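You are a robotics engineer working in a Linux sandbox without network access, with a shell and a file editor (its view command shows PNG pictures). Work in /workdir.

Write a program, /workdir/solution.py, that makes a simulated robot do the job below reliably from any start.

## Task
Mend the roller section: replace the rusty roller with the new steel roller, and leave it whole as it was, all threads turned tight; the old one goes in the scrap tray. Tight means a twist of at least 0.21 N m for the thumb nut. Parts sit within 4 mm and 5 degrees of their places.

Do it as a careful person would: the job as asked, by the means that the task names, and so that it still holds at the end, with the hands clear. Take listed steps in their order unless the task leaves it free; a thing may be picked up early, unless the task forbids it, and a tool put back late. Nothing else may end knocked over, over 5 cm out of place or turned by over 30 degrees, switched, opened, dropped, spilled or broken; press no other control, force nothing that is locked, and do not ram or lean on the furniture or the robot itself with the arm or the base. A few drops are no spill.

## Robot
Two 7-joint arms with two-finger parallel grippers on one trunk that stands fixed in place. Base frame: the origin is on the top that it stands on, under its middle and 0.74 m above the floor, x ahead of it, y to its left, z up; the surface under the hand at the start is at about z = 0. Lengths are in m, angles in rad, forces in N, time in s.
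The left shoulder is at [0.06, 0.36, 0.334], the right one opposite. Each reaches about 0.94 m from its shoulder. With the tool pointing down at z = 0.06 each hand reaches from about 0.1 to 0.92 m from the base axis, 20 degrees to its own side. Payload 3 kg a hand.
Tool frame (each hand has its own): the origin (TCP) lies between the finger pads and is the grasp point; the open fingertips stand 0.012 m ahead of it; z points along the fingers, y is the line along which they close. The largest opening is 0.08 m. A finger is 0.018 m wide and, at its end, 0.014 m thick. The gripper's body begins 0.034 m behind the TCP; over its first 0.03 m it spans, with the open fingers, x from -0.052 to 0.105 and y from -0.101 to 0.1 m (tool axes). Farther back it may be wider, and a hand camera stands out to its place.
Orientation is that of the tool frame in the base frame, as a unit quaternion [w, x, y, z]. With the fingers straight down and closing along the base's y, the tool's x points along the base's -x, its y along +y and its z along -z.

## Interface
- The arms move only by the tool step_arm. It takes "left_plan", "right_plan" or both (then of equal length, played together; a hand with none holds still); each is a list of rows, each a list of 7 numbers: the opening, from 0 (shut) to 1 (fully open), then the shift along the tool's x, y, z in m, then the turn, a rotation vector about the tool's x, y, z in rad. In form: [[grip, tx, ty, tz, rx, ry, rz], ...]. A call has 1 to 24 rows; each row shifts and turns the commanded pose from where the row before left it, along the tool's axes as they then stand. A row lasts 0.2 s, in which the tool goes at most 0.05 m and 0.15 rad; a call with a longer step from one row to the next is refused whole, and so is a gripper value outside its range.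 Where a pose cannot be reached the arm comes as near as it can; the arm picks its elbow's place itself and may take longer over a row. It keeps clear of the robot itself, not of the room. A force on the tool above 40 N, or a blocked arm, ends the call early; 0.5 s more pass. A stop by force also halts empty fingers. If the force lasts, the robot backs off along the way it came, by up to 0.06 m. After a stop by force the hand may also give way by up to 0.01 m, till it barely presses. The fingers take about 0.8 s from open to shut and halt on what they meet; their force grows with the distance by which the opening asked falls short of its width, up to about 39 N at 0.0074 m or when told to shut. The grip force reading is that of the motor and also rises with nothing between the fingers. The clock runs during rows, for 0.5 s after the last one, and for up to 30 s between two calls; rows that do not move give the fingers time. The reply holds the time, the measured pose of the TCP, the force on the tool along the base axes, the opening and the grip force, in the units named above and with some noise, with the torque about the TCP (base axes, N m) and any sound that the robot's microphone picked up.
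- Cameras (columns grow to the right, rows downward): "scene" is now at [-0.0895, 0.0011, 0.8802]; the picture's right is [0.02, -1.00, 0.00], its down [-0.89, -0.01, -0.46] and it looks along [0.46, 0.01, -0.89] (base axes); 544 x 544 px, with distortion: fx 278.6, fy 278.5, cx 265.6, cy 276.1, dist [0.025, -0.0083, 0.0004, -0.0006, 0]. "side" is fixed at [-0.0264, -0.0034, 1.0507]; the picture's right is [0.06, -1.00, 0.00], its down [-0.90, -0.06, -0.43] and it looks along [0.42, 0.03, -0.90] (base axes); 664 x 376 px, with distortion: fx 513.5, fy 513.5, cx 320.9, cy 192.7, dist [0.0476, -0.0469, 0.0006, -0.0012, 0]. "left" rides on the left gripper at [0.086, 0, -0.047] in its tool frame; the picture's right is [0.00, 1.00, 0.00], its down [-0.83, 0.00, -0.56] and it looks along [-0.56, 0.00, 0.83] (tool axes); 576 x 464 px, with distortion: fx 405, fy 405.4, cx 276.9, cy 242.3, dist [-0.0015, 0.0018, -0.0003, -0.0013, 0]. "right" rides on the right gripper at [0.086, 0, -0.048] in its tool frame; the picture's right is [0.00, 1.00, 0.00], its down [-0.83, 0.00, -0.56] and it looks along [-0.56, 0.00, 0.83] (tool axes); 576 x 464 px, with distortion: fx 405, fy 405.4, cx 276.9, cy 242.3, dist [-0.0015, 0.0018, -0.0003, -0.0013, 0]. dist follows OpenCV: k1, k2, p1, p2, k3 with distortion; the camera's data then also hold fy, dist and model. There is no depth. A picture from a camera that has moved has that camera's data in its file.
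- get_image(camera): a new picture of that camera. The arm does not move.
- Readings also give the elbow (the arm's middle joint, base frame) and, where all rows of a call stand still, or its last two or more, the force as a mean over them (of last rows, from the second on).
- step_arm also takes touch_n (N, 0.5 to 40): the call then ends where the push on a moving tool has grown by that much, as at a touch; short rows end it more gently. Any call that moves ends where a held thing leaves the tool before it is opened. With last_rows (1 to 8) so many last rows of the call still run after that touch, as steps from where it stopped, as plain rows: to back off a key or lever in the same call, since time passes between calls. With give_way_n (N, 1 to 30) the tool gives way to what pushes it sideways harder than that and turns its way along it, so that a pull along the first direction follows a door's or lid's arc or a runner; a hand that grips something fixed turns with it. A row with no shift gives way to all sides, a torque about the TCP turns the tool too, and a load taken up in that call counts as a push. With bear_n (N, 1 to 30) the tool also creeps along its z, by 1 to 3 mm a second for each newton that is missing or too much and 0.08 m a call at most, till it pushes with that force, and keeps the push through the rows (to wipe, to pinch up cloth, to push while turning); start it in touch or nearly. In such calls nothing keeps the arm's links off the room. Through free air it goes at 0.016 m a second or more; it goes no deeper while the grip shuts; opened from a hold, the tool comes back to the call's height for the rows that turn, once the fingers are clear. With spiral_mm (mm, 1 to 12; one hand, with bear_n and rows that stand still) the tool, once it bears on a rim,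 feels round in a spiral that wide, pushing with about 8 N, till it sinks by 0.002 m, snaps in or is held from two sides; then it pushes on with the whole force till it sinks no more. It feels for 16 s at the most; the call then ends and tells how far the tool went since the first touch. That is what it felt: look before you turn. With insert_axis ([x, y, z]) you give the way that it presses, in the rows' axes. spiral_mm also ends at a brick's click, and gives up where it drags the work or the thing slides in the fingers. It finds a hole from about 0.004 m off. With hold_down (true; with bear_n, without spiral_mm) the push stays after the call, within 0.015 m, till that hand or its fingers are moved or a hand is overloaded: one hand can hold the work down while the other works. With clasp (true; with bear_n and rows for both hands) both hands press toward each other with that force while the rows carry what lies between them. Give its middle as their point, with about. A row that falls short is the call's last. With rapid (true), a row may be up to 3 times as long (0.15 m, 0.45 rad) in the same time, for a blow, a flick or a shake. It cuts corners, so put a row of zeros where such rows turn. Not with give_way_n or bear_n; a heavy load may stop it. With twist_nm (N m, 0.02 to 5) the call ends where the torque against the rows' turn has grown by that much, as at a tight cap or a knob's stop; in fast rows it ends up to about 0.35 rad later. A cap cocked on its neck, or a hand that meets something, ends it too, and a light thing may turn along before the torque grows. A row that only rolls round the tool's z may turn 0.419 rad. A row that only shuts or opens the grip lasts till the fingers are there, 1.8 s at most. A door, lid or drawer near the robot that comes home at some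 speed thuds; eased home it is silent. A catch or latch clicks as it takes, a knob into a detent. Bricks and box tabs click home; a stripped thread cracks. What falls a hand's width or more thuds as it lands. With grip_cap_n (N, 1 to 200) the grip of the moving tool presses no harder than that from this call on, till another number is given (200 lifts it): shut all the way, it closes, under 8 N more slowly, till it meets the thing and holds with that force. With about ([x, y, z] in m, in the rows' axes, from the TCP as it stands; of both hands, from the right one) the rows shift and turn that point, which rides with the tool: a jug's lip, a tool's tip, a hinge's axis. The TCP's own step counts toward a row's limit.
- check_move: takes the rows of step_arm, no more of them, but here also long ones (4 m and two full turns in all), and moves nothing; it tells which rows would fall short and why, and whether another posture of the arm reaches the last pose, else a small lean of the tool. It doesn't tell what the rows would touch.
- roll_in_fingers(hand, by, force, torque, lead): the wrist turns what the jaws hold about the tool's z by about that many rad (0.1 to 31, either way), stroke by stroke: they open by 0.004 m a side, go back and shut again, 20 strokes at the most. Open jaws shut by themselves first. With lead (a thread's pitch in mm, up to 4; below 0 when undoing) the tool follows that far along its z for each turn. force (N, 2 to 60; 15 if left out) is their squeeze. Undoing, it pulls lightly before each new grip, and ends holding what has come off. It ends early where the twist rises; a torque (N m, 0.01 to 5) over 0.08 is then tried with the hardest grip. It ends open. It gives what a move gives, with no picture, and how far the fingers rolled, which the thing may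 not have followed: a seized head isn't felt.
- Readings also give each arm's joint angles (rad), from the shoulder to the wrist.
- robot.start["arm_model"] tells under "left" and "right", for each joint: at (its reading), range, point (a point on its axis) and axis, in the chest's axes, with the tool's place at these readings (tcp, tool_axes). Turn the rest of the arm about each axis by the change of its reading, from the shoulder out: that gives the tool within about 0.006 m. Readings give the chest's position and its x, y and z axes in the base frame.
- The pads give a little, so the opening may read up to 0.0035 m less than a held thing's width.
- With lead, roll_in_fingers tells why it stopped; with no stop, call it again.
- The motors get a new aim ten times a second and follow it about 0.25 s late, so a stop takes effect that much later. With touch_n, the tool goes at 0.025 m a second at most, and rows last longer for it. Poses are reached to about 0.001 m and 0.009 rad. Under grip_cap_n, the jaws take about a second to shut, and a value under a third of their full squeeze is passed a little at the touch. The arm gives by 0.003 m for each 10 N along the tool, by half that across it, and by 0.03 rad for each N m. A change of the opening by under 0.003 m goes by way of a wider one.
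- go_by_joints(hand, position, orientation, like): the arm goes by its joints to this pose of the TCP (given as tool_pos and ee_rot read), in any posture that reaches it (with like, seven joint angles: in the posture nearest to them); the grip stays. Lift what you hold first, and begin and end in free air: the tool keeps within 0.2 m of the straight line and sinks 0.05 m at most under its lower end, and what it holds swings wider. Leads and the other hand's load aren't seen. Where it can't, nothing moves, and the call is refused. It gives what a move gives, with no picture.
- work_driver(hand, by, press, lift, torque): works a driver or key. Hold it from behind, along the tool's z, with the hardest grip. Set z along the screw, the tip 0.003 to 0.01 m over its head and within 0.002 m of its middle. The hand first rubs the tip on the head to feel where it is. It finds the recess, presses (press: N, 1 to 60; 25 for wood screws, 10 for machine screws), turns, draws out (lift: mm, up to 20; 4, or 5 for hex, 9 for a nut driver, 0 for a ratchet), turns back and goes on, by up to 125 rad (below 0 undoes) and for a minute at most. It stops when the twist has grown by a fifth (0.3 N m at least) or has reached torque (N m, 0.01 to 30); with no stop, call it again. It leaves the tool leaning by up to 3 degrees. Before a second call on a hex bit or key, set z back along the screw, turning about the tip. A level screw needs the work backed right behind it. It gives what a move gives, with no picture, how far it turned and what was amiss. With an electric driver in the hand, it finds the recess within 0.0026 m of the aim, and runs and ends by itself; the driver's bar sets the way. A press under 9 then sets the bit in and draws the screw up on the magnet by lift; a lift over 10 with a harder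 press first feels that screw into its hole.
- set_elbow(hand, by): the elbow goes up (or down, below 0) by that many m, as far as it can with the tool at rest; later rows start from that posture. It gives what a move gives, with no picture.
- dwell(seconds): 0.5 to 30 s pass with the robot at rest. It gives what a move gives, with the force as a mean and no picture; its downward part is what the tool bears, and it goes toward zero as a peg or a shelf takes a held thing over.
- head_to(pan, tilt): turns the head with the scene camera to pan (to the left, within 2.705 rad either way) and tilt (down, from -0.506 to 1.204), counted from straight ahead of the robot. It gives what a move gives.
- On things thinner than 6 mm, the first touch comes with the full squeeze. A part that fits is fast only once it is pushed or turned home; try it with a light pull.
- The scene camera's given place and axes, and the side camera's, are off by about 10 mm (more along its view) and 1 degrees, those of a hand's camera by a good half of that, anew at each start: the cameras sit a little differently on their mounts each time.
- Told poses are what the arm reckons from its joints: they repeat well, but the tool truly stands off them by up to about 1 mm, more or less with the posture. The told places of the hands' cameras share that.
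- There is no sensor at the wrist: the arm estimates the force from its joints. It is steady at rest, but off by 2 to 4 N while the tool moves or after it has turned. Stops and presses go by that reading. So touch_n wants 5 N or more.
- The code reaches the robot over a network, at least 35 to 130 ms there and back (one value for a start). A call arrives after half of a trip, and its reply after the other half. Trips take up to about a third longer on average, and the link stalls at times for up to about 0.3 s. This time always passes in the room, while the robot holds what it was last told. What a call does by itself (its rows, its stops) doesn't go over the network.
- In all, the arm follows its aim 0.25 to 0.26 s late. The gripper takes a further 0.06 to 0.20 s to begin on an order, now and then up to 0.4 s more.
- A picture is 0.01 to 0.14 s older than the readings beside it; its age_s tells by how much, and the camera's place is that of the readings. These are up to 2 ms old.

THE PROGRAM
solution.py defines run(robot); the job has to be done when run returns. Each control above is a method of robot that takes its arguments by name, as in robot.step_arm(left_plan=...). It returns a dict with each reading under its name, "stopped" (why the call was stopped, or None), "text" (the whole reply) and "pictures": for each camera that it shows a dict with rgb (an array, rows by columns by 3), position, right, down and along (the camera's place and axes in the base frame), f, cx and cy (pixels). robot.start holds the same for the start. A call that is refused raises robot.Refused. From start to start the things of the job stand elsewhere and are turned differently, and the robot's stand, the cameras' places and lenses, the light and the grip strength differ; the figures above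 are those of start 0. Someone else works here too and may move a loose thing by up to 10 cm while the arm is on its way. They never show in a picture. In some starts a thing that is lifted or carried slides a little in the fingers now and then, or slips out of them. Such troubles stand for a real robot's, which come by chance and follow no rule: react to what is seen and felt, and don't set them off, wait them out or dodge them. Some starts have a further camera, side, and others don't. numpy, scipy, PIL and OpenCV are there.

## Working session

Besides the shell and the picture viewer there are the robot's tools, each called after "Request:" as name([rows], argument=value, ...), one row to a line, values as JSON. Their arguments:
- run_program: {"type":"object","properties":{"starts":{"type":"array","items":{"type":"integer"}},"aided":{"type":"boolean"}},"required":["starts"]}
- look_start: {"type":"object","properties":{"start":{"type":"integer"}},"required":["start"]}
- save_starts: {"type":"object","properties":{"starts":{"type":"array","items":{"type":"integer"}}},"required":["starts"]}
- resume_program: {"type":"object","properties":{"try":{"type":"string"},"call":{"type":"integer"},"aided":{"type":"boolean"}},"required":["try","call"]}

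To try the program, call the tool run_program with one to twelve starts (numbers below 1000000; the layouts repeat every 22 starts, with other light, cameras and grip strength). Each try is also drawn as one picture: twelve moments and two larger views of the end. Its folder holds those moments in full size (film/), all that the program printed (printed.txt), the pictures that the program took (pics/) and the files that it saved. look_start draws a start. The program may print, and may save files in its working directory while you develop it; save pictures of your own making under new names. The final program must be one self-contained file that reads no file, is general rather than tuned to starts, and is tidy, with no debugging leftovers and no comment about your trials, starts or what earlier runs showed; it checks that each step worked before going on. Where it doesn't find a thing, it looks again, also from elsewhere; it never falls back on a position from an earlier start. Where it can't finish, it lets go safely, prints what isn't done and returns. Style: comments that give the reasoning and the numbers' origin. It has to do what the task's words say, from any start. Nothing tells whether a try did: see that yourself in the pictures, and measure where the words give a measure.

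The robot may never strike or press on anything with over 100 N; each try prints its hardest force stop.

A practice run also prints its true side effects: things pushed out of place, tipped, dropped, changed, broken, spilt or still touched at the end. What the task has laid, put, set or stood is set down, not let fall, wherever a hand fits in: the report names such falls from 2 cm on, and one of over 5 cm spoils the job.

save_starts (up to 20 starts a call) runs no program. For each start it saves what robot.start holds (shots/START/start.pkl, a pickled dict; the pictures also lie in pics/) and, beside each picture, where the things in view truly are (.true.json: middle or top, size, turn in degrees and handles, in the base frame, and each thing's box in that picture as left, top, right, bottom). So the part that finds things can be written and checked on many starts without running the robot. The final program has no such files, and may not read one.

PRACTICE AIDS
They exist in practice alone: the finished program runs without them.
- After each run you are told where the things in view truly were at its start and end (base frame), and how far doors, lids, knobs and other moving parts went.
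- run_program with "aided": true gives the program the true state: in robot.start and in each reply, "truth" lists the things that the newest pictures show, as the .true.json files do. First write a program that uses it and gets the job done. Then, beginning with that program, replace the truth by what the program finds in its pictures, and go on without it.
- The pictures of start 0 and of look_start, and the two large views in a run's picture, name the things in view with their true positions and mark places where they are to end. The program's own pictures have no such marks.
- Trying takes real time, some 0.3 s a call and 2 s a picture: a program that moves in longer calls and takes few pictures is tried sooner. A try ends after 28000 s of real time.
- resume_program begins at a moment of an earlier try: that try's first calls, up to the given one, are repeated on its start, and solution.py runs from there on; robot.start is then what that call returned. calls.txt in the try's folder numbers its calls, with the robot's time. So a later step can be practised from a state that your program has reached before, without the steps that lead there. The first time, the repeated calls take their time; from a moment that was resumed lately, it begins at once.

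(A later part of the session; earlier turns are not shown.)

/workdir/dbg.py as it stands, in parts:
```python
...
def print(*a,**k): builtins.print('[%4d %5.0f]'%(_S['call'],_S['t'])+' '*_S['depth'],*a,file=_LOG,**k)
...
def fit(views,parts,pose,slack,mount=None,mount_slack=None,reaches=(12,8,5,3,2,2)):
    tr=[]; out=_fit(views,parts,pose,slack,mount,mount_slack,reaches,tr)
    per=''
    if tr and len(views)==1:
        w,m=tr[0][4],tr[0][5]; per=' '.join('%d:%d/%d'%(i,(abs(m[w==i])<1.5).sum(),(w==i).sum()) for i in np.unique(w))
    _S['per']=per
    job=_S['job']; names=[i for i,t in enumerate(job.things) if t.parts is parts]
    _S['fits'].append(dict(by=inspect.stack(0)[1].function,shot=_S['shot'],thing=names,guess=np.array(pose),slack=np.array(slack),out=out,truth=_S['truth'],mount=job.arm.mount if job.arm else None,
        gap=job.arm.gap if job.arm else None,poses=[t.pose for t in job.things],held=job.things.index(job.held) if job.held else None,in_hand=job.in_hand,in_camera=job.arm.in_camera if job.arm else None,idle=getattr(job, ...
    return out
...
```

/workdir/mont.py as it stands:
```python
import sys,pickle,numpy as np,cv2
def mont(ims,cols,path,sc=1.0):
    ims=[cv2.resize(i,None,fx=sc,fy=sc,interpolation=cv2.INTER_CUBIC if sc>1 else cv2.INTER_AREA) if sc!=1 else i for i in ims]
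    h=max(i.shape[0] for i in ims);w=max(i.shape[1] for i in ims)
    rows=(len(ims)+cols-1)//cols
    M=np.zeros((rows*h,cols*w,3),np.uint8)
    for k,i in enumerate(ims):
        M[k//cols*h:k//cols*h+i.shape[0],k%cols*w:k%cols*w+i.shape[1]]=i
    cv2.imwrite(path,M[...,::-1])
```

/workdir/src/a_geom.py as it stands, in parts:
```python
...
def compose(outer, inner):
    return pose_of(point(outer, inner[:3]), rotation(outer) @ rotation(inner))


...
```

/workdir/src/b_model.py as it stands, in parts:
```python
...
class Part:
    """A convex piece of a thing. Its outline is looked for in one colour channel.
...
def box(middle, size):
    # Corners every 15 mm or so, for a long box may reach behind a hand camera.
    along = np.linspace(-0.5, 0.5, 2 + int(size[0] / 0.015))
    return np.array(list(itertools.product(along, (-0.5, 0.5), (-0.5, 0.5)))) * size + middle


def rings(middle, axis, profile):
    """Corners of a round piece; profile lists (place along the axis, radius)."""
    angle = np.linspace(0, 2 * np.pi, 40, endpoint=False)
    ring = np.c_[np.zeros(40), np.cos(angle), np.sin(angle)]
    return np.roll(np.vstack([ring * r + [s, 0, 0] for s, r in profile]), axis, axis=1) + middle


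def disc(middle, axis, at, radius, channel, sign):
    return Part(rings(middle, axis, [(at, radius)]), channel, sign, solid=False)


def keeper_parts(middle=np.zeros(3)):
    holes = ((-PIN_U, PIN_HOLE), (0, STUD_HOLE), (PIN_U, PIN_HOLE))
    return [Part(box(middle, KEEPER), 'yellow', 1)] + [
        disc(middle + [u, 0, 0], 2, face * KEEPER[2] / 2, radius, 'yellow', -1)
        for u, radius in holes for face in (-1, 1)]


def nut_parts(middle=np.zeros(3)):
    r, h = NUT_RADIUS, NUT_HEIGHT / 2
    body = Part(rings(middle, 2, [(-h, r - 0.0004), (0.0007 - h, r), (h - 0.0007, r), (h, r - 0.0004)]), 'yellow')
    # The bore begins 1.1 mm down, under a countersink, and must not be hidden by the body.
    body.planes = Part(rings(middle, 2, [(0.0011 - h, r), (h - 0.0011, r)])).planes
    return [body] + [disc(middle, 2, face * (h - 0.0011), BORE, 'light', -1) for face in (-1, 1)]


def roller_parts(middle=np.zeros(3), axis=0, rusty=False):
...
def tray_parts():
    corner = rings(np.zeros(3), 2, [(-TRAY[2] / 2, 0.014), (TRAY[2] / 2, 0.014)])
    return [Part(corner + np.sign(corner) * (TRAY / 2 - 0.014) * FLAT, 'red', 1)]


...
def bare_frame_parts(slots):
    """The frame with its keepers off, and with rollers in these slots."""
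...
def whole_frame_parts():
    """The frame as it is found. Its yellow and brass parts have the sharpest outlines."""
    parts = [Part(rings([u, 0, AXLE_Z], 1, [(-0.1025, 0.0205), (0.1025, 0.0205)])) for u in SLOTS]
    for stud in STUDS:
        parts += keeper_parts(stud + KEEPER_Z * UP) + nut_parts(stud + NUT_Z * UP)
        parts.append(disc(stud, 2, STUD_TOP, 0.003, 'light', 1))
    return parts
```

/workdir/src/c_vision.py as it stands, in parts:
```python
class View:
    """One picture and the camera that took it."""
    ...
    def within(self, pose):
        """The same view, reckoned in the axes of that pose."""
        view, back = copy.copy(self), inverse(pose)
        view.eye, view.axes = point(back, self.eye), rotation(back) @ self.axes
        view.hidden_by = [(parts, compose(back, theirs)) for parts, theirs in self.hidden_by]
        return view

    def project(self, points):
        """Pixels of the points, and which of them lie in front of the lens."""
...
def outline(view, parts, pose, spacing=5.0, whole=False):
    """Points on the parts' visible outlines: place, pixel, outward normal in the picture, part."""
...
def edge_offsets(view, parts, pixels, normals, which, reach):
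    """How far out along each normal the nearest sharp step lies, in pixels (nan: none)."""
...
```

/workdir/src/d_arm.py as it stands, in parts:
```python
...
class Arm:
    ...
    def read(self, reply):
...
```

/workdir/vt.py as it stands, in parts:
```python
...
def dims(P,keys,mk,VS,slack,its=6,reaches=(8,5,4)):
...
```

Request:
run_program(starts=[0,19], aided=true)

```text
start 0: the program ran to its end; ended at 722 s after 389 calls; force stops 0; side effects: none; picture: runs/014_start0/film.png
truly, at the start (base frame, m): roller section frame middle [0.354, 0.014, 0.039], turned -80.0 degrees; steel roller middle [0.244, -0.006, 0.045], turned -80.0 degrees; steel roller middle [0.273, 0.345, 0.028], turned -71.0 degrees; steel roller middle [0.391, 0.021, 0.045], turned -80.0 degrees; steel roller middle [0.465, 0.034, 0.045], turned -80.0 degrees; yellow keeper bar middle [0.334, 0.127, 0.057], turned -80.0 degrees; yellow keeper bar middle [0.374, -0.098, 0.057], turned -80.0 degrees; thumb nut middle [0.334, 0.127, 0.072], turned -80.0 degrees; thumb nut middle [0.374, -0.098, 0.072], turned -80.0 degrees; rusty roller middle [0.317, 0.008, 0.045], turned -80.0 degrees; scrap tray top [0.265, -0.315, 0.004], turned -90.0 degrees; tool box lid middle [0.689, 0.47, 0.167], turned to -0.0 degrees (shut 0.0, open 105.0); leaflet middle [0.695, -0.045, 0.133], turned -91.0 degrees; tool box middle [0.69, 0.47, 0.062], turned -92.0 degrees; scrap tray middle [0.265, -0.315, 0.02], turned -90.0 degrees; safety goggles middle [0.68, -0.52, 0.037], turned -65.0 degrees
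truly, at the end (base frame, m): roller section frame middle [0.354, 0.014, 0.039], turned -80.0 degrees; steel roller middle [0.243, -0.006, 0.045], turned -80.0 degrees; steel roller middle [0.273, 0.345, 0.028], turned -71.0 degrees; steel roller middle [0.391, 0.021, 0.045], turned -80.0 degrees; steel roller middle [0.465, 0.034, 0.045], turned -80.0 degrees; yellow keeper bar middle [0.385, 0.335, 0.007], turned -12.0 degrees; yellow keeper bar middle [0.488, -0.309, 0.007], turned 168.0 degrees; thumb nut middle [0.415, 0.263, 0.008], turned 141.0 degrees; thumb nut middle [0.428, -0.209, 0.008], turned 12.0 degrees; rusty roller middle [0.317, 0.008, 0.045], turned -80.0 degrees; scrap tray top [0.265, -0.315, 0.004], turned -90.0 degrees; roller cradle middle [0.273, 0.345, 0.01], turned -71.0 degrees; scrap tray middle [0.265, -0.315, 0.02], turned -90.0 degrees; leaflet middle [0.695, -0.045, 0.133], turned -91.0 degrees
truly, parts that move: tool box lid turns from 0 (shut) to 105 (open) degrees: -0 at the start, -0 to -0 on the way, -0 at the end
[ 144   265] Trouble: the keeper did not touch down.
[ 151   277] Trouble: the keeper did not touch down.
[ 158   290] Trouble: the keeper did not touch down.
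[ 303   553] Trouble: the rusty roller is no longer where it was.
[ 333   617] Trouble: the rusty roller is no longer where it was.
[ 344   633] Trouble: the rusty roller is no longer where it was.
[ 373   694] Trouble: the rusty roller is no longer where it was.
[ 387   719] Trouble: the rusty roller is no longer where it was.
[ 389   722] Not done: rusty roller
[ 389   722] END cpu 119

start 19: the program ran to its end; ended at 631 s after 342 calls; force stops 0; side effects: none; picture: runs/014_start19/film.png
truly, at the start (base frame, m): roller section frame middle [0.23, 0.064, 0.039], turned -85.0 degrees; steel roller middle [0.118, 0.054, 0.045], turned -85.0 degrees; steel roller middle [0.455, 0.361, 0.02], turned 43.0 degrees; steel roller middle [0.267, 0.067, 0.045], turned -85.0 degrees; steel roller middle [0.342, 0.074, 0.045], turned -85.0 degrees; yellow keeper bar middle [0.219, 0.177, 0.057], turned -85.0 degrees; yellow keeper bar middle [0.24, -0.05, 0.057], turned -85.0 degrees; thumb nut middle [0.219, 0.177, 0.072], turned -85.0 degrees; thumb nut middle [0.24, -0.05, 0.072], turned -85.0 degrees; rusty roller middle [0.192, 0.06, 0.045], turned -85.0 degrees; scrap tray top [0.265, -0.265, 0.004], turned -90.0 degrees; leaflet middle [0.658, -0.034, 0.133], turned -84.0 degrees; tool box lid middle [0.689, 0.52, 0.167], turned to -0.0 degrees (shut 0.0, open 105.0); roller cradle middle [0.25, 0.36, 0.01], turned -90.0 degrees; tool box middle [0.69, 0.52, 0.062], turned -92.0 degrees
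truly, at the end (base frame, m): roller section frame middle [0.23, 0.064, 0.039], turned -85.0 degrees; steel roller middle [0.118, 0.053, 0.045], turned -85.0 degrees; steel roller middle [0.455, 0.361, 0.02], turned 43.0 degrees; steel roller middle [0.267, 0.067, 0.045], turned -85.0 degrees; steel roller middle [0.342, 0.074, 0.045], turned -85.0 degrees; yellow keeper bar middle [0.491, -0.475, 0.007], turned -40.0 degrees; yellow keeper bar middle [0.446, -0.326, 0.007], turned -17.0 degrees; thumb nut middle [0.47, 0.232, 0.008], turned -141.0 degrees; thumb nut middle [0.428, -0.144, 0.008], turned -122.0 degrees; rusty roller middle [0.192, 0.06, 0.045], turned -85.0 degrees; scrap tray top [0.265, -0.265, 0.004], turned -90.0 degrees; roller cradle middle [0.25, 0.36, 0.01], turned -90.0 degrees; scrap tray middle [0.265, -0.265, 0.02], turned -90.0 degrees
truly, parts that move: tool box lid turns from 0 (shut) to 105 (open) degrees: -0 at the start, -0 to -0 on the way, -0 at the end
[ 280   534] Trouble: the rusty roller is no longer where it was.
[ 307   592] Trouble: the rusty roller is no longer where it was.
[ 318   603] Trouble: the rusty roller is no longer where it was.
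[ 329   617] Trouble: the rusty roller is no longer where it was.
[ 340   628] Trouble: the rusty roller is no longer where it was.
[ 342   631] Not done: rusty roller
[ 342   631] END cpu 56
```

```bash
cd /workdir; cut -c1-230 runs/014_start0/log.txt | head -100
```

```text
[   6    15] survey  -
[   6    15]  overview  -
[   8    16]   head_matches frame [0.36 0.02 0.16] ERR [4. 6. 0.] -0.8 tilt 0 ; [0.49 0.04 0.16] ERR [132.  30.   0.] -0.8 tilt 0
[   8    16]   head_matches scrap tray [ 0.27 -0.32  1.54]  ; [ 0.27 -0.26  1.6 ] 
[   8    16]   head_matches new roller [0.29 0.36 1.83] ERR [17. 15. -8.] -4.1 tilt 0 ; [ 0.68 -0.25  2.95] ERR [ 212. -280.  -25.] 69.0 tilt 0
[  30    63]   calibrate right share 0.90 mount [ 0.0024 -0.0005  0.0015 -0.      0.007  -0.0086] frame [ 0.3548  0.0162  0.0001  0.0015 -0.0003  0.1822] ERR [0.8 2.2 0.1] 0.4 tilt 0
[  56   112]   calibrate left share 0.81 mount [-0.0023 -0.0015  0.0037  0.004   0.0152 -0.0061] frame [0.355  0.0149 0.0001 0.0008 0.0003 0.1853] ERR [1.  0.9 0.1] 0.6 tilt 0
[  56   112] take_off thumb nut left
[  59   116]   measure thumb nut 0.62 [ 0.3752 -0.0984  0.0722 -0.0012 -0.      0.1853] d [-0.8 -1.2  0.  -2.  -0.4 -0. ] ERR [ 1.2 -0.4  0.2] 0.0 tilt 0 | 0:32/58 2:10/10
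[  59   116]   measure thumb nut 0.77 [ 0.3758 -0.0994  0.0707 -0.0007 -0.0044 -0.    ] d [-0.2 -0.2 -1.4 -0.7 -4.4 -0. ] ERR [ 1.8 -1.4 -1.3] 0.0 tilt 0 | 0:32/42 2:10/10
[  59   116]   measure thumb nut 0.13 [ 0.3633 -0.0627  0.074  -0.0006 -0.     -0.    ] d [ 1.2  0.5  1.8 -0.6 -0.  -0. ] ERR [-10.7  35.3   2. ] 0.0 tilt 0 | 0:9/71 2:3/20
[  59   116]   measure thumb nut 0.23 [ 0.334  -0.0712  0.0782 -0.0001  0.0005  0.    ] d [-0.  -0.   6.1 -0.1  0.5  0. ] ERR [-40.   26.8   6.2] 0.0 tilt 0 | 0:25/79 2:0/23
[  62   118]    measure thumb nut 0.79 [ 0.3754 -0.0984  0.0723  0.0054  0.0006 -0.    ] d [-0.4  0.9  1.6  6.   5.   0. ] ERR [ 1.4 -0.4  0.3] 0.0 tilt 0 | 0:50/68 2:17/17
[  76   131]   grasp thumb nut [ 0.3753 -0.0981  0.0799  0.0017  0.0054 -0.9676] hold -0.0 gap 0.0290 F 39.0
[  76   131]  unscrew thumb nut left
[ 108   207]   check_hold  thumb nut 1.00 [ 4.3 -0.1 -6.2  8.6 17.2 -0. ] ERR [3.5 2.5 2.6] 0.0 tilt 0 | 0:27/27
[ 108   207]   free_spots thumb nut [ 0.43   -0.205   1.4327] room 0.074
[ 113   224]    stop: stopped in row 8 (left hand): the force on the tool changed by as much as was asked; the c z 0.0157 F [-1.3, 0.6, 0.4] grip 0.0286 39.0
[ 119   234]   measure thumb nut 0.76 [ 0.4302 -0.2104  0.006  -0.0006  0.0001  1.4306] d [ 0.9 -5.6 -3.5 -2.   0.5  0. ] ERR [ 2.2 -1.4 -2. ] 0.0 tilt 0 | 0:38/44 2:11/11
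[ 119   234] take_off keeper left
[ 122   237]   measure keeper 1.00 [ 0.375  -0.0971  0.0579  0.0021  0.0048  0.1846] d [-1.   0.   0.8  1.3  4.4 -0.7] ERR [1.  0.9 0.9] 0.6 tilt 0 | 0:155/155 4:6/6 6:8/8
[ 125   240]    measure keeper 0.99 [ 0.3756 -0.0976  0.0574  0.0016 -0.0005  0.1849] d [ 0.6 -0.4 -0.5 -0.5 -5.2  0.3] ERR [1.6 0.4 0.4] 0.6 tilt 0 | 0:185/185 4:11/12
[ 137   251]   grasp keeper [ 0.3825 -0.0964  0.0654  0.0018 -0.0022  0.1862] hold -0.007 gap 0.0214 F 39.0
[ 140   253]   check_hold  keeper 0.99 [-7.3  0.  -8.3 -0.6  4.6 -1. ] ERR [ 1.1 -0.1 -0.1] 0.6 tilt 0 | 0:174/174 4:21/23
[ 140   253]   free_spots keeper [ 0.49   -0.31   -1.7773] room 0.096
[ 144   265] Trouble: the keeper did not touch down.
[ 144   265] recover  left
[ 145   267] take_off keeper left
[ 147   268]   check_hold  keeper 0.96 [-7.2  0.  -8.4  2.9  9.8  1.2] ERR [0.3 0.1 0.4] 0.3 tilt 0 | 0:173/173 4:15/23
[ 147   268]   free_spots keeper [ 0.49   -0.31   -1.7762] room 0.096
[ 151   277] Trouble: the keeper did not touch down.
[ 151   277] recover  left
[ 152   280] take_off keeper left
[ 154   280]   check_hold  keeper 0.95 [-7.   0.  -8.4  4.2 10.1  2.2] ERR [ 0.3 -0.8 -0.2] 0.4 tilt 1 | 0:172/172 4:13/23
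[ 154   280]   free_spots keeper [ 0.49   -0.31   -1.7762] room 0.096
[ 158   290] Trouble: the keeper did not touch down.
[ 158   290] recover  left
[ 159   293] take_off keeper left
[ 161   293]   check_hold  keeper 0.95 [-7.   0.  -8.4  5.8 12.5  3.4] ERR [-0.  -0.4  0.2] 0.6 tilt 1 | 0:173/173 4:13/23
[ 161   293]   free_spots keeper [ 0.49   -0.31   -1.7734] room 0.096
[ 165   303]    stop: stopped in row 9 (left hand): the force on the tool changed by as much as was asked; the c z 0.0157 F [-0.6, 3.7, 2.1] grip 0.0214 39.4
[ 170   310]   measure keeper 1.00 [ 0.49   -0.3081  0.0068  0.0083  0.002  -1.7664] d [ 1.3  0.8 -0.4  5.5  2.5  3.6] ERR [ 2.   0.9 -0.2] 0.8 tilt 0 | 0:204/204 2:8/8 4:8/8 6:8/8
[ 170   310] take_off thumb nut left
[ 181   335]   measure thumb nut 0.82 [ 0.3338  0.1274  0.0731 -0.0013  0.0015  0.1853] d [-0.2  0.4  0.8 -2.1  1.2 -0. ] ERR [-0.2  0.4  1.1] 0.0 tilt 0 | 0:45/59 2:15/15
[ 184   338]    measure thumb nut 0.77 [ 0.3334  0.1268  0.0729 -0.007   0.0089  0.1853] d [-0.4 -0.6 -0.2 -5.8  7.3  0. ] ERR [-0.6 -0.2  0.9] 0.0 tilt 0 | 0:45/66 2:16/16
[ 194   347]   grasp thumb nut [ 0.333   0.1263  0.0806 -0.0037 -0.0025  1.0517] hold -0.0 gap 0.0286 F 38.6
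[ 194   347]  unscrew thumb nut right
[ 223   417]   check_hold  thumb nut 0.08 [ 3.5  0.1 -9.7 -6.5 18.8  0. ] ERR [-1.5 -2.2 -0.4] 0.0 tilt 0 | 0:8/96 2:2/23
[ 223   417]   free_spots thumb nut [0.415  0.26   4.6354] room 0.071
[ 227   427]    stop: stopped in row 9 (right hand): the force on the tool changed by as much as was asked; the  z 0.0171 F [0.2, 0.1, -0.2] grip 0.0292 38.7
[ 233   437]   measure thumb nut 0.76 [ 0.4165  0.2661  0.0059  0.0019  0.002  -1.6485] d [ 1.2  5.9 -1.5  0.6  1.3  0. ] ERR [ 1.5  3.1 -2.1] 0.0 tilt 0 | 0:37/43 2:11/11
[ 233   437] take_off keeper right
[ 236   440]   measure keeper 1.00 [0.3331 0.1277 0.0579 0.001  0.0025 0.1829] d [-0.9  0.7  0.7  0.2  2.2 -2.4] ERR [-0.9  0.7  0.9] 0.5 tilt 0 | 0:154/154 4:6/6 6:8/8
[ 239   443]    measure keeper 0.99 [ 0.3339  0.1276  0.057   0.0003 -0.0014  0.1825] d [ 0.8 -0.1 -1.  -0.7 -4.  -0.5] ERR [-0.1  0.6 -0. ] 0.5 tilt 0 | 0:185/185 4:11/12
[ 250   453]   grasp keeper [ 0.3406  0.1293  0.0648 -0.0025 -0.0058  0.1822] hold -0.007 gap 0.0218 F 38.6
[ 253   456]   check_hold  keeper 0.97 [-7.1  0.3 -7.9 -8.7  5.6  0.2] ERR [-0.6  1.1 -0.3] 0.4 tilt 0 | 0:168/168 4:17/23
[ 253   456]   free_spots keeper [0.43   0.365  2.1457] room 0.085
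[ 254   456]    unreachable right [ 0.419  0.359  0.015  0.009 -0.006 -0.996]
[ 255   456]    unreachable right [ 0.419  0.359  0.015  0.009 -0.006 -0.996]
[ 256   456]    unreachable right [ 0.419  0.359  0.015  0.009 -0.006 -0.996]
[ 257   456]    unreachable right [ 0.426  0.371  0.015  0.009 -0.006  2.146]
[ 258   456]    unreachable right [ 0.426  0.371  0.015  0.009 -0.006  2.146]
[ 259   456]    unreachable right [ 0.426  0.371  0.015  0.009 -0.006  2.146]
[ 263   467]    stop: stopped in row 10 (right hand): the force on the tool changed by as much as was asked; the z 0.0154 F [0.1, -0.4, -0.3] grip 0.0218 39.2
[ 268   472]   measure keeper 1.00 [0.3851 0.336  0.0079 0.0005 0.0002 1.3661] d [-0.1  0.3  0.5 -0.1  2.1  0.5] ERR [0.1 1.  0.9] 0.3 tilt 0 | 0:154/154 4:8/8 6:8/8
[ 268   472] scrap rusty roller right
[ 278   497]   measure scrap tray 0.96 [ 0.2647 -0.3155  0.0192 -0.0003  0.0005  1.5766] d [-5.3  0.5 -0.8 -0.3  0.5 31.8] ERR [-0.3 -0.5 -0.8] 0.3 tilt 0 | 0:211/217
[ 281   500]   measure rusty roller 0.15 [ 0.2446 -0.0063  0.0494  0.0003  0.0045  1.7402] d [  0.1  -0.5   4.3   0.    5.2 -15.9] ERR [-72.4 -14.3   4.4] -0.3 tilt 0 | 0:1/169 1:9/14 2:3/4 3:11/21 4:13/25
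[ 281   500]   measure rusty roller 0.15 [ 0.2448 -0.0063  0.0496  0.      0.0017  1.7406] d [-15.6  -6.5   4.5   0.    1.7 -22.1] ERR [-72.2 -14.3   4.6] -0.3 tilt 0 | 0:1/169 1:8/14 2:3/4 3:12/21 4:13/25
[ 281   500]   measure rusty roller 0.14 [ 0.2988 -0.1266  0.0416 -0.     -0.0081  1.7123] d [  0.4  -0.8  -3.6  -0.   -8.1 -16.5] ERR [ -18.2 -134.6   -3.4] -1.9 tilt 0 | 0:5/93 1:3/6 3:6/30 4:6/18
[ 281   500]   measure rusty roller 0.12 [ 0.2966 -0.1038  0.0392  0.     -0.0018  1.7337] d [  2.2  -0.   -6.    0.   -1.8 -29. ] ERR [ -20.4 -111.8   -5.8] -0.7 tilt 0 | 0:6/95 1:2/6 3:6/28 4:7/19
[ 284   506]  overview  left
[ 291   521]   head_matches rusty roller [0.33 0.04 1.68] ERR [ 12.  37. -25.] -3.9 tilt 0 ; [ 0.48 -0.34  1.37] ERR [ 162. -344.  -25.] -21.3 tilt 0
[ 297   538]   measure rusty roller 0.42 [ 0.3091  0.0309  0.0285 -0.     -0.0262  1.7457] d [-19.9 -14.1   8.5  -0.  -26.2  67.8] ERR [ -7.9  22.9 -16.5] 0.0 tilt 0 | 0:52/96 3:18/37 4:1/24
[ 297   538]   measure rusty roller 0.06 [ 0.2492 -0.0125  0.0232  0.     -0.0022  1.7691] d [-7.8  0.5  3.2  0.  -2.2  6.4] ERR [-67.8 -20.5 -21.8] 1.4 tilt 0 | 0:0/115 3:7/33 4:4/9
[ 297   538]   measure rusty roller 0.11 [ 0.2508  0.0189  0.0249 -0.     -0.0118  1.7652] d [ -0.2  -6.1   4.9  -0.  -11.8   2.5] ERR [-66.2  10.9 -20.1] 1.1 tilt 0 | 0:3/109 1:0/4 3:16/29 4:0/28
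[ 297   538]   measure rusty roller 0.15 [ 0.2352 -0.0187  0.0179 -0.      0.0033  1.7642] d [ 0.2  0.3 -2.1 -0.   3.3  1.5] ERR [-81.8 -26.7 -27.1] 1.1 tilt 0 | 0:0/113 3:14/32 4:9/11
[ 300   545]   measure rusty roller 0.56 [ 0.3109  0.0356  0.0283 -0.     -0.0214  1.7538] d [ 1.8  4.7 -0.2  0.   4.7  8.1] ERR [ -6.1  27.6 -16.7] 0.5 tilt 0 | 0:50/78 3:15/34 4:2/7
[ 300   545]   measure rusty roller 0.09 [ 0.2905 -0.076   0.0214 -0.     -0.0065  1.7678] d [  7.4  -2.9  -7.1  -0.   -6.5 -28.8] ERR [-26.5 -84.  -23.6] 1.3 tilt 0 | 0:5/91 1:4/10 3:2/29 4:6/18
[ 300   545]   measure rusty roller 0.20 [ 0.2495 -0.0073  0.0357  0.     -0.0097  1.7923] d [-7.6  1.8  7.2  0.  -9.7 29.6] ERR [-67.5 -15.3  -9.3] 2.7 tilt 0 | 0:15/135 1:1/5 3:17/34 4:4/9
[ 300   545]   measure rusty roller 0.09 [ 0.292  -0.0874  0.0158 -0.     -0.0135  1.7719] d [  4.9   1.7 -12.7  -0.  -13.5 -24.7] ERR [-25.  -95.4 -29.2] 1.5 tilt 0 | 0:4/85 1:3/10 3:0/28 4:6/17
[ 303   553]    measure rusty roller 0.14 [ 0.3146  0.0365  0.039  -0.     -0.0298  1.764 ] d [ 3.7  0.9 10.6 -0.  -8.4 10.2] ERR [-2.4 28.5 -6. ] 1.1 tilt 0 | 0:27/129 3:13/93 4:0/55
[ 303   553] Trouble: the rusty roller is no longer where it was.
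[ 303   553] recover  left
[ 305   555] scrap rusty roller left
[ 308   559]   measure scrap tray 0.98 [ 0.2648 -0.3153  0.019  -0.0004  0.0011  1.5772] d [ 0.1  0.2 -0.3 -0.1  0.6  0.6] ERR [-0.2 -0.3 -1. ] 0.4 tilt 0 | 0:221/223
[ 311   562]   measure rusty roller 0.53 [ 0.3107  0.0367  0.0286 -0.     -0.0202  1.7542] d [-0.2  1.1  0.3  0.   1.2  0.4] ERR [ -6.3  28.7 -16.4] 0.5 tilt 0 | 0:48/73 3:14/33 4:3/12
[ 311   562]   measure rusty roller 0.09 [ 0.2917 -0.0751  0.0214 -0.     -0.01    1.7763] d [  8.8  -2.7  -7.   -0.  -10.  -20.3] ERR [-25.3 -83.1 -23.6] 1.8 tilt 0 | 0:3/84 1:3/9 3:2/29 4:6/18
[ 311   562]   measure rusty roller 0.08 [ 0.2519 -0.0096  0.0302  0.     -0.0023  1.7697] d [-5.   0.8  1.8  0.  -2.3  7. ] ERR [-65.1 -17.6 -14.8] 1.4 tilt 0 | 0:1/131 1:0/9 3:6/32 4:6/9
[ 311   562]   measure rusty roller 0.11 [ 0.2517  0.0202  0.0251 -0.      0.0107  1.7531] d [ 2.8 -5.3 -3.2 -0.  10.7 -9.6] ERR [-65.3  12.2 -19.9] 0.4 tilt 0 | 0:3/119 1:1/13 2:1/2 3:15/24 4:0/17
[ 314   568]   measure rusty roller 0.53 [ 0.3108  0.0367  0.0287  0.     -0.0181  1.7541] d [ 0.   0.   0.1  0.   2.1 -0.1] ERR [ -6.2  28.7 -16.3] 0.5 tilt 0 | 0:48/73 3:15/33 4:0/12
[ 314   568]   measure rusty roller 0.10 [ 0.2925 -0.0749  0.0219  0.     -0.0109  1.7823] d [  9.8  -3.5  -6.7   0.  -10.9 -14.3] ERR [-24.5 -82.9 -23.1] 2.1 tilt 0 | 0:2/80 1:5/9 3:2/29 4:7/18
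[ 314   568]   measure rusty roller 0.12 [ 0.2556 -0.0063  0.0414 -0.      0.0162  1.7784] d [ 0.9  5.  12.8 -0.  16.2 15.7] ERR [-61.4 -14.3  -3.6] 1.9 tilt 0 | 0:1/139 1:4/12 3:8/34 4:13/15
[ 314   568]   measure rusty roller 0.09 [ 0.2533  0.0201  0.0274 -0.     -0.0137  1.7499] d [  4.6  -4.6  -1.2  -0.  -13.7 -12.8] ERR [-63.7  12.1 -17.6] 0.3 tilt 0 | 0:1/120 1:1/12 2:0/1 3:16/33 4:1/17
[ 317   577]  overview  left
[ 324   592]   head_matches rusty roller [0.33 0.04 1.68] ERR [ 12.  37. -25.] -3.9 tilt 0 ; [ 0.48 -0.35  1.37] ERR [ 159. -362.  -25.] -21.3 tilt 0
[ 330   610]   measure rusty roller 0.67 [ 0.3137  0.0305  0.0283  0.     -0.0107  1.7559] d [-15.3 -14.5   8.3   0.  -10.7  78. ] ERR [ -3.3  22.5 -16.7] 0.6 tilt 0 | 0:46/53 3:10/16 4:4/22
[ 330   610]   measure rusty roller 0.15 [ 0.234  -0.0178  0.0205 -0.     -0.0004  1.7623] d [-1.   1.2  0.5 -0.  -0.4 -0.4] ERR [-83.  -25.8 -24.5] 1.0 tilt 0 | 0:0/112 3:17/33 4:6/10
[ 330   610]   measure rusty roller 0.08 [ 0.2553 -0.0125  0.0279 -0.      0.0138  1.7692] d [-3.7  0.5  7.9 -0.  13.8  6.5] ERR [-61.7 -20.5 -17.1] 1.4 tilt 0 | 0:0/121 1:3/6 3:6/32 4:3/11
[ 330   610]   measure rusty roller 0.00 [0.251  0.025  0.02   0.     0.     1.7966] d [0. 0. 0. 0. 0. 0.] ERR [-66.  17. -25.] 2.9 tilt 0 | 
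```

```bash
cd /workdir; cat > fv.py <<'EOF'
import pickle,json,glob,sys,time
import numpy as np,cv2
from mont import mont
for f in sorted(glob.glob('/workdir/src/*.py')): exec(open(f).read())
np.set_printoptions(precision=4,suppress=True,linewidth=200)
NAMES=['frame','tray','old','new','nut0','nut1','keeper0','keeper1']
def load(d):
    F=pickle.load(open(d+'/fits.pkl','rb'))
    for f in F: f['dir']=d; f['name']=NAMES[f['thing'][0]] if f['thing'] else '?'
    return F
def picture(d,call,cam):
    j=json.load(open(f'{d}/pics/{call:03d}_{cam}.json')); j['rgb']=cv2.imread(f'{d}/pics/{call:03d}_{cam}.png')[...,::-1].copy()
    return j
def partsof(f,i):
    return [bare_frame_parts(f['idle']) if f['idle'] else whole_frame_parts(),tray_parts(),roller_parts(rusty=True),roller_parts(),nut_parts(),nut_parts(),keeper_parts(),keeper_parts()][i]
def view_of(f,occl=True):
    v=View(picture(f['dir'],*f['shot']),f['mount']); v.hand=compose(v.told,f['in_camera'])
    fingers=[Part(box([0,s*(f['gap']/2+0.015),0.011],[0.026,0.032,0.05])) for s in (-1,1)]
    v.hidden_by.append((fingers,v.hand)); i=f['thing'][0]
    if f['by']=='check_hold': return v.within(v.hand)
    if f['held'] is not None: v.hidden_by.append((partsof(f,f['held']),compose(v.hand,f['in_hand'])))
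    if f['idle'] and occl: v.hidden_by+=[(partsof(f,k),p) for k,p in enumerate(f['poses']) if p is not None and k not in (i,1,f['held'])]
    return v
def draw(view,parts,pose,sc=1,crop=None):
    places,pixels,normals,which=outline(view,parts,pose); miss=edge_offsets(view,parts,pixels,normals,which,2)
    im=cv2.resize(view.rgb.astype(np.uint8),None,fx=sc,fy=sc,interpolation=cv2.INTER_CUBIC)
    for p,m in zip(pixels,miss):
        c=(0,255,0) if abs(m)<0.7 else (0,120,255) if abs(m)<1.5 else (255,0,0) if np.isfinite(m) else (255,0,255)
        cv2.circle(im,tuple(np.round(((p+0.5)*sc-0.5)*16).astype(int)),20,c,-1,cv2.LINE_AA,4)
    if crop:
        c=np.clip((view.project(pose[None,:3])[0][0]*sc).astype(int),crop,np.array(im.shape[1::-1])-crop); im=im[c[1]-crop:c[1]+crop,c[0]-crop:c[0]+crop].copy()
    return im
def label(im,t): cv2.putText(im,t,(3,14),0,0.5,(0,255,255),1); return im
def best_per_shot(F):
    B={}
    for f in F:
        k=(f['dir'],f['shot'],f['name'])
        if k not in B or f['out'][2]>B[k]['out'][2]: B[k]=f
    return list(B.values())
EOF
cat > t8.py <<'EOF'
from fv import *
F=best_per_shot(load('runs/014_start0')+load('runs/014_start19'))
ims=[]
for f in F:
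    if f['name'].startswith('nut'):
        v=view_of(f); ims.append(label(draw(v,nut_parts(),f['out'][0],2,170),'%d %s %.2f'%(f['shot'][0],f['by'],f['out'][2])))
mont(ims,4,'v/a.png')
EOF
python3 t8.py
```

```text
Traceback (most recent call last):
  File "/workdir/t8.py", line 6, in <module>
    v=view_of(f); ims.append(label(draw(v,nut_parts(),f['out'][0],2,170),'%d %s %.2f'%(f['shot'][0],f['by'],f['out'][2])))
  File "/workdir/fv.py", line 17, in view_of
    v=View(picture(f['dir'],*f['shot']),f['mount']); v.hand=compose(v.told,f['in_camera'])
           ~~~~~~~^^^^^^^^^^^^^^^^^^^^^
  File "/workdir/fv.py", line 12, in picture
    j=json.load(open(f'{d}/pics/{call:03d}_{cam}.json')); j['rgb']=cv2.imread(f'{d}/pics/{call:03d}_{cam}.png')[...,::-1].copy()
                ~~~~^^^^^^^^^^^^^^^^^^^^^^^^^^^^^^^^^^^
FileNotFoundError: [Errno 2] No such file or directory: 'runs/014_start0/pics/062_left.json'
```

View /workdir/v/a.png

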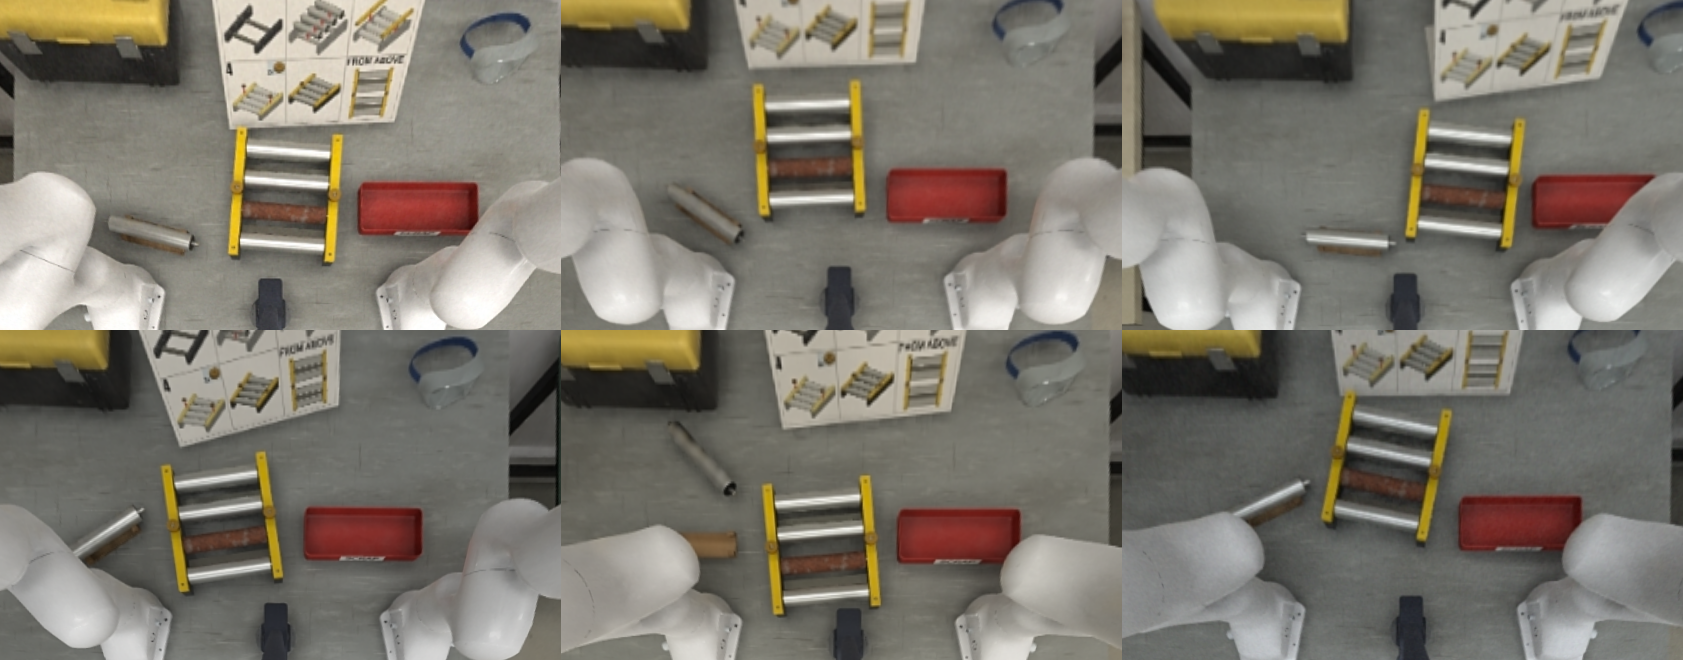

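```bash
cd /workdir; ls runs/014_start0/pics | grep png | tr '\n' ' '; echo; grep -c get_image runs/014_start0/calls.txt; ls -la --time-style=full-iso runs/014_start0 | head -12; ls -la --time-style=full-iso solution.py
```

```text
000_left.png 000_right.png 000_scene.png 000_side.png 010_scene.png 018_right.png 022_right.png 026_right.png 031_right.png 034_right.png 038_right.png 052_left.png 056_left.png 059_left.png 064_left.png 067_left.png 071_left.png 074_left.png 078_left.png 133_left.png 146_left.png 149_left.png 152_left.png 168_left.png 176_left.png 184_left.png 192_left.png 202_left.png 214_right.png 217_right.png 260_right.png 271_right.png 274_right.png 277_right.png 292_right.png 308_right.png 319_left.png 322_left.png 325_left.png 332_scene.png 338_left.png 341_left.png 345_left.png 350_left.png 353_left.png 356_left.png 359_left.png 367_scene.png 373_left.png 376_left.png 381_left.png 385_left.png 388_left.png 393_left.png 396_left.png 399_left.png 402_left.png 409_scene.png 415_left.png 418_left.png 423_left.png 426_left.png 430_left.png 433_left.png 
60
total 1232
drwxr-xr-x  4 agent agent   4096 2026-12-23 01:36:44.635838122 +0000 .
drwxr-xr-x 24 agent agent   4096 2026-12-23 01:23:42.519873246 +0000 ..
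-rw-r--r--  1 agent agent   8377 1970-01-01 00:00:00.000000000 +0000 calls.txt
drwxr-xr-x  2 agent agent   4096 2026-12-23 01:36:44.611838123 +0000 film
-rw-r--r--  1 agent agent 997124 1970-01-01 00:00:00.000000000 +0000 film.png
-rw-r--r--  1 agent agent 145876 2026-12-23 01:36:23.842086775 +0000 fits.pkl
-rw-r--r--  1 agent agent  18928 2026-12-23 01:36:23.837728040 +0000 log.txt
drwxr-xr-x  2 agent agent   4096 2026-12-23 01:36:22.518940612 +0000 pics
-rw-r--r--  1 agent agent    550 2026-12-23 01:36:23.842086775 +0000 printed.txt
-rw-r--r--  1 agent agent  59880 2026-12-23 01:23:42.447886010 +0000 solution.py
-rw-r--r-- 1 agent agent 59880 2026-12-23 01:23:23.227874112 +0000 solution.py
```

```bash
cd /workdir; python3 - <<'EOF'
s=open('fv.py').read()
s=s.replace('''    j=json.load(open(f'{d}/pics/{call:03d}_{cam}.json')); j['rgb']=cv2.imread(f'{d}/pics/{call:03d}_{cam}.png')[...,::-1].copy()
''','''    calls=[int(l.split()[0]) for l in open(d+'/calls.txt') if 'get_image' in l]
    pics=sorted((p for p in glob.glob(d+'/pics/*.png') if '/000_' not in p),key=lambda p:int(p.split('/')[-1].split('_')[0]))
    p=pics[calls.index(call)]; assert cam in p
    j=json.load(open(p[:-4]+'.json')); j['rgb']=cv2.imread(p)[...,::-1].copy()
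''')
open('fv.py','w').write(s)
EOF
python3 t8.py; cat runs/014_start0/pics/133_left.json
```

```text
{"position": [0.3067, -0.1497, 0.1518], "right": [-0.6025, 0.7982, 0.002], "down": [0.6603, 0.4969, 0.5632], "along": [0.4485, 0.3406, -0.8263], "f": 405.0, "cx": 276.9, "cy": 242.3, "fy": 405.4, "dist": [-0.0015, 0.0018, -0.0003, -0.0013, 0], "model": "radial", "age_s": 0.079}
```

View /workdir/v/a.png

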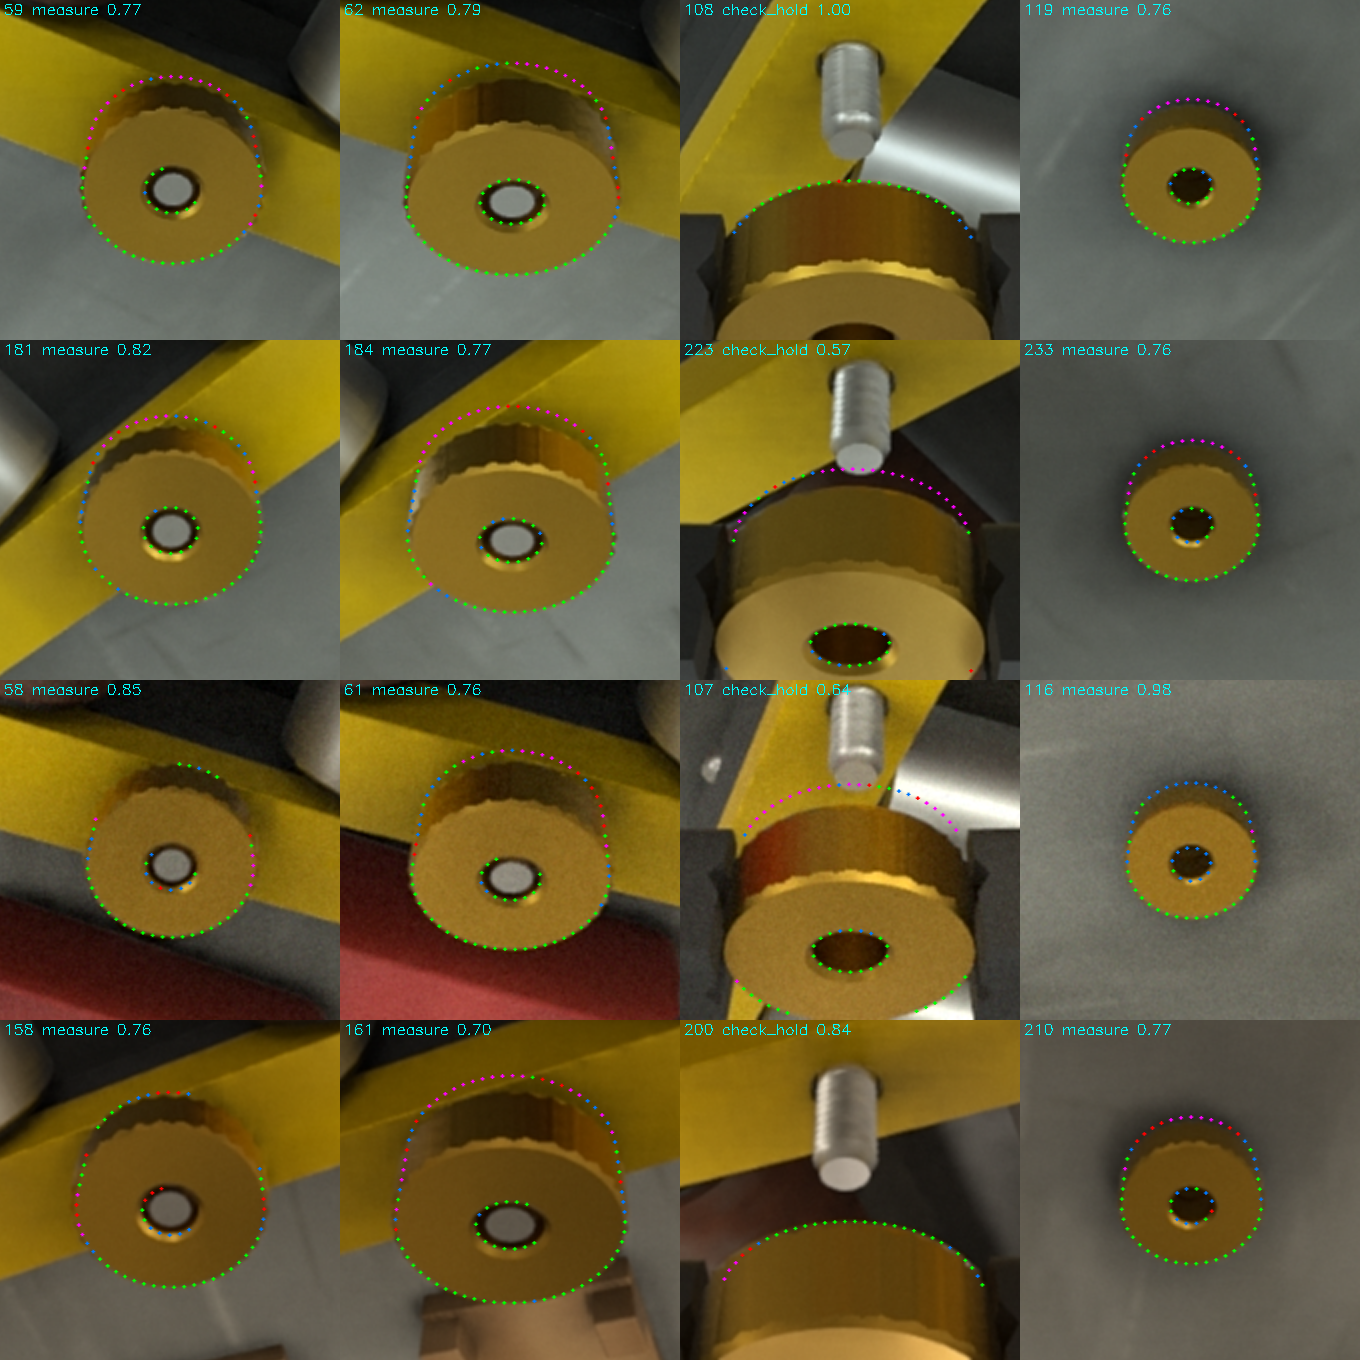

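```bash
cd /workdir; cat > t9.py <<'EOF'
from fv import *
import vt
F=best_per_shot(load('runs/014_start0')+load('runs/014_start19'))
P=dict(r=14.7,low=-3.5,ct=0.7,cb=0.7,bore=4.45,bz=1.1)
def mk(P):
    d={k:v/1000 for k,v in P.items()}; o=np.zeros(3); h=0.0075; r=d['r']
    body=Part(rings(o,2,[(d['low'],r-0.0005),(d['low']+d['cb'],r),(h-d['ct'],r),(h,r-0.0005)]),'yellow')
    body.planes=Part(rings(o,2,[(d['low'],r),(h-0.002,r)])).planes
    return [body,disc(o,2,h-d['bz'],d['bore'],'light',-1)]
VS=[]
for f in F:
    if f['name'].startswith('nut') and f['shot'][0] not in (108,200):
        v=view_of(f,False); VS.append([v,f['out'][0]*[1,1,1,0,0,1]-[0,0,.0005,0,0,0],f])
TR=vt.dims(P,['low','bore','bz','ct'],mk,VS,[.005,.005,.005,.003,.003,0],8)
ims=[]
for v,p,f in VS:
    print(f['shot'],f['by'],p); ims.append(label(draw(v,mk(P),p,2,170),'%d'%f['shot'][0]))
mont(ims,5,'v/a.png')
EOF
python3 t9.py
```

```text
0.898 {'r': 14.7, 'low': -2.9, 'ct': 0.7, 'cb': 0.7, 'bore': 4.38, 'bz': 0.96}
0.909 {'r': 14.7, 'low': -2.65, 'ct': 0.73, 'cb': 0.7, 'bore': 4.36, 'bz': 0.88}
0.923 {'r': 14.7, 'low': -2.53, 'ct': 0.77, 'cb': 0.7, 'bore': 4.35, 'bz': 0.85}
0.923 {'r': 14.7, 'low': -2.49, 'ct': 0.78, 'cb': 0.7, 'bore': 4.35, 'bz': 0.84}
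0.924 {'r': 14.7, 'low': -2.46, 'ct': 0.83, 'cb': 0.7, 'bore': 4.35, 'bz': 0.84}
0.924 {'r': 14.7, 'low': -2.43, 'ct': 0.86, 'cb': 0.7, 'bore': 4.34, 'bz': 0.84}
0.926 {'r': 14.7, 'low': -2.39, 'ct': 0.89, 'cb': 0.7, 'bore': 4.34, 'bz': 0.83}
0.923 {'r': 14.7, 'low': -2.36, 'ct': 0.92, 'cb': 0.7, 'bore': 4.34, 'bz': 0.82}
(59, 'left') measure [ 0.3749 -0.0978  0.0725 -0.0004 -0.0006  0.    ]
(62, 'left') measure [ 0.3747 -0.0974  0.0727  0.0009  0.0007  0.    ]
(119, 'left') measure [ 0.4294 -0.2091  0.0074 -0.0005  0.0003  1.4306]
(181, 'right') measure [ 0.334   0.1276  0.0722  0.0001 -0.0005  0.1853]
(184, 'right') measure [ 0.3334  0.1269  0.0723 -0.0008  0.0006  0.1853]
(223, 'right') check_hold [-0.0007  0.0003 -0.0084 -0.0005 -0.0003  0.    ]
(233, 'right') measure [ 0.4155  0.2644  0.0077  0.0003  0.0005 -1.6485]
(58, 'left') measure [ 0.2396 -0.0494  0.0719 -0.0008 -0.0001  0.1021]
(61, 'left') measure [ 0.2394 -0.0487  0.0719 -0.0006 -0.0002  0.1021]
(107, 'left') check_hold [ 0.0012 -0.0001 -0.0074  0.0014  0.001  -0.    ]
(116, 'left') measure [ 0.4284 -0.1442  0.0067  0.0001 -0.0005 -0.3254]
(158, 'right') measure [ 0.2198  0.1763  0.0713  0.0003 -0.0005  0.    ]
(161, 'right') measure [ 0.2201  0.1751  0.0722 -0.0022  0.001  -0.    ]
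(210, 'right') measure [ 0.4706  0.2318  0.0068  0.0005  0.0002 -0.2508]
```

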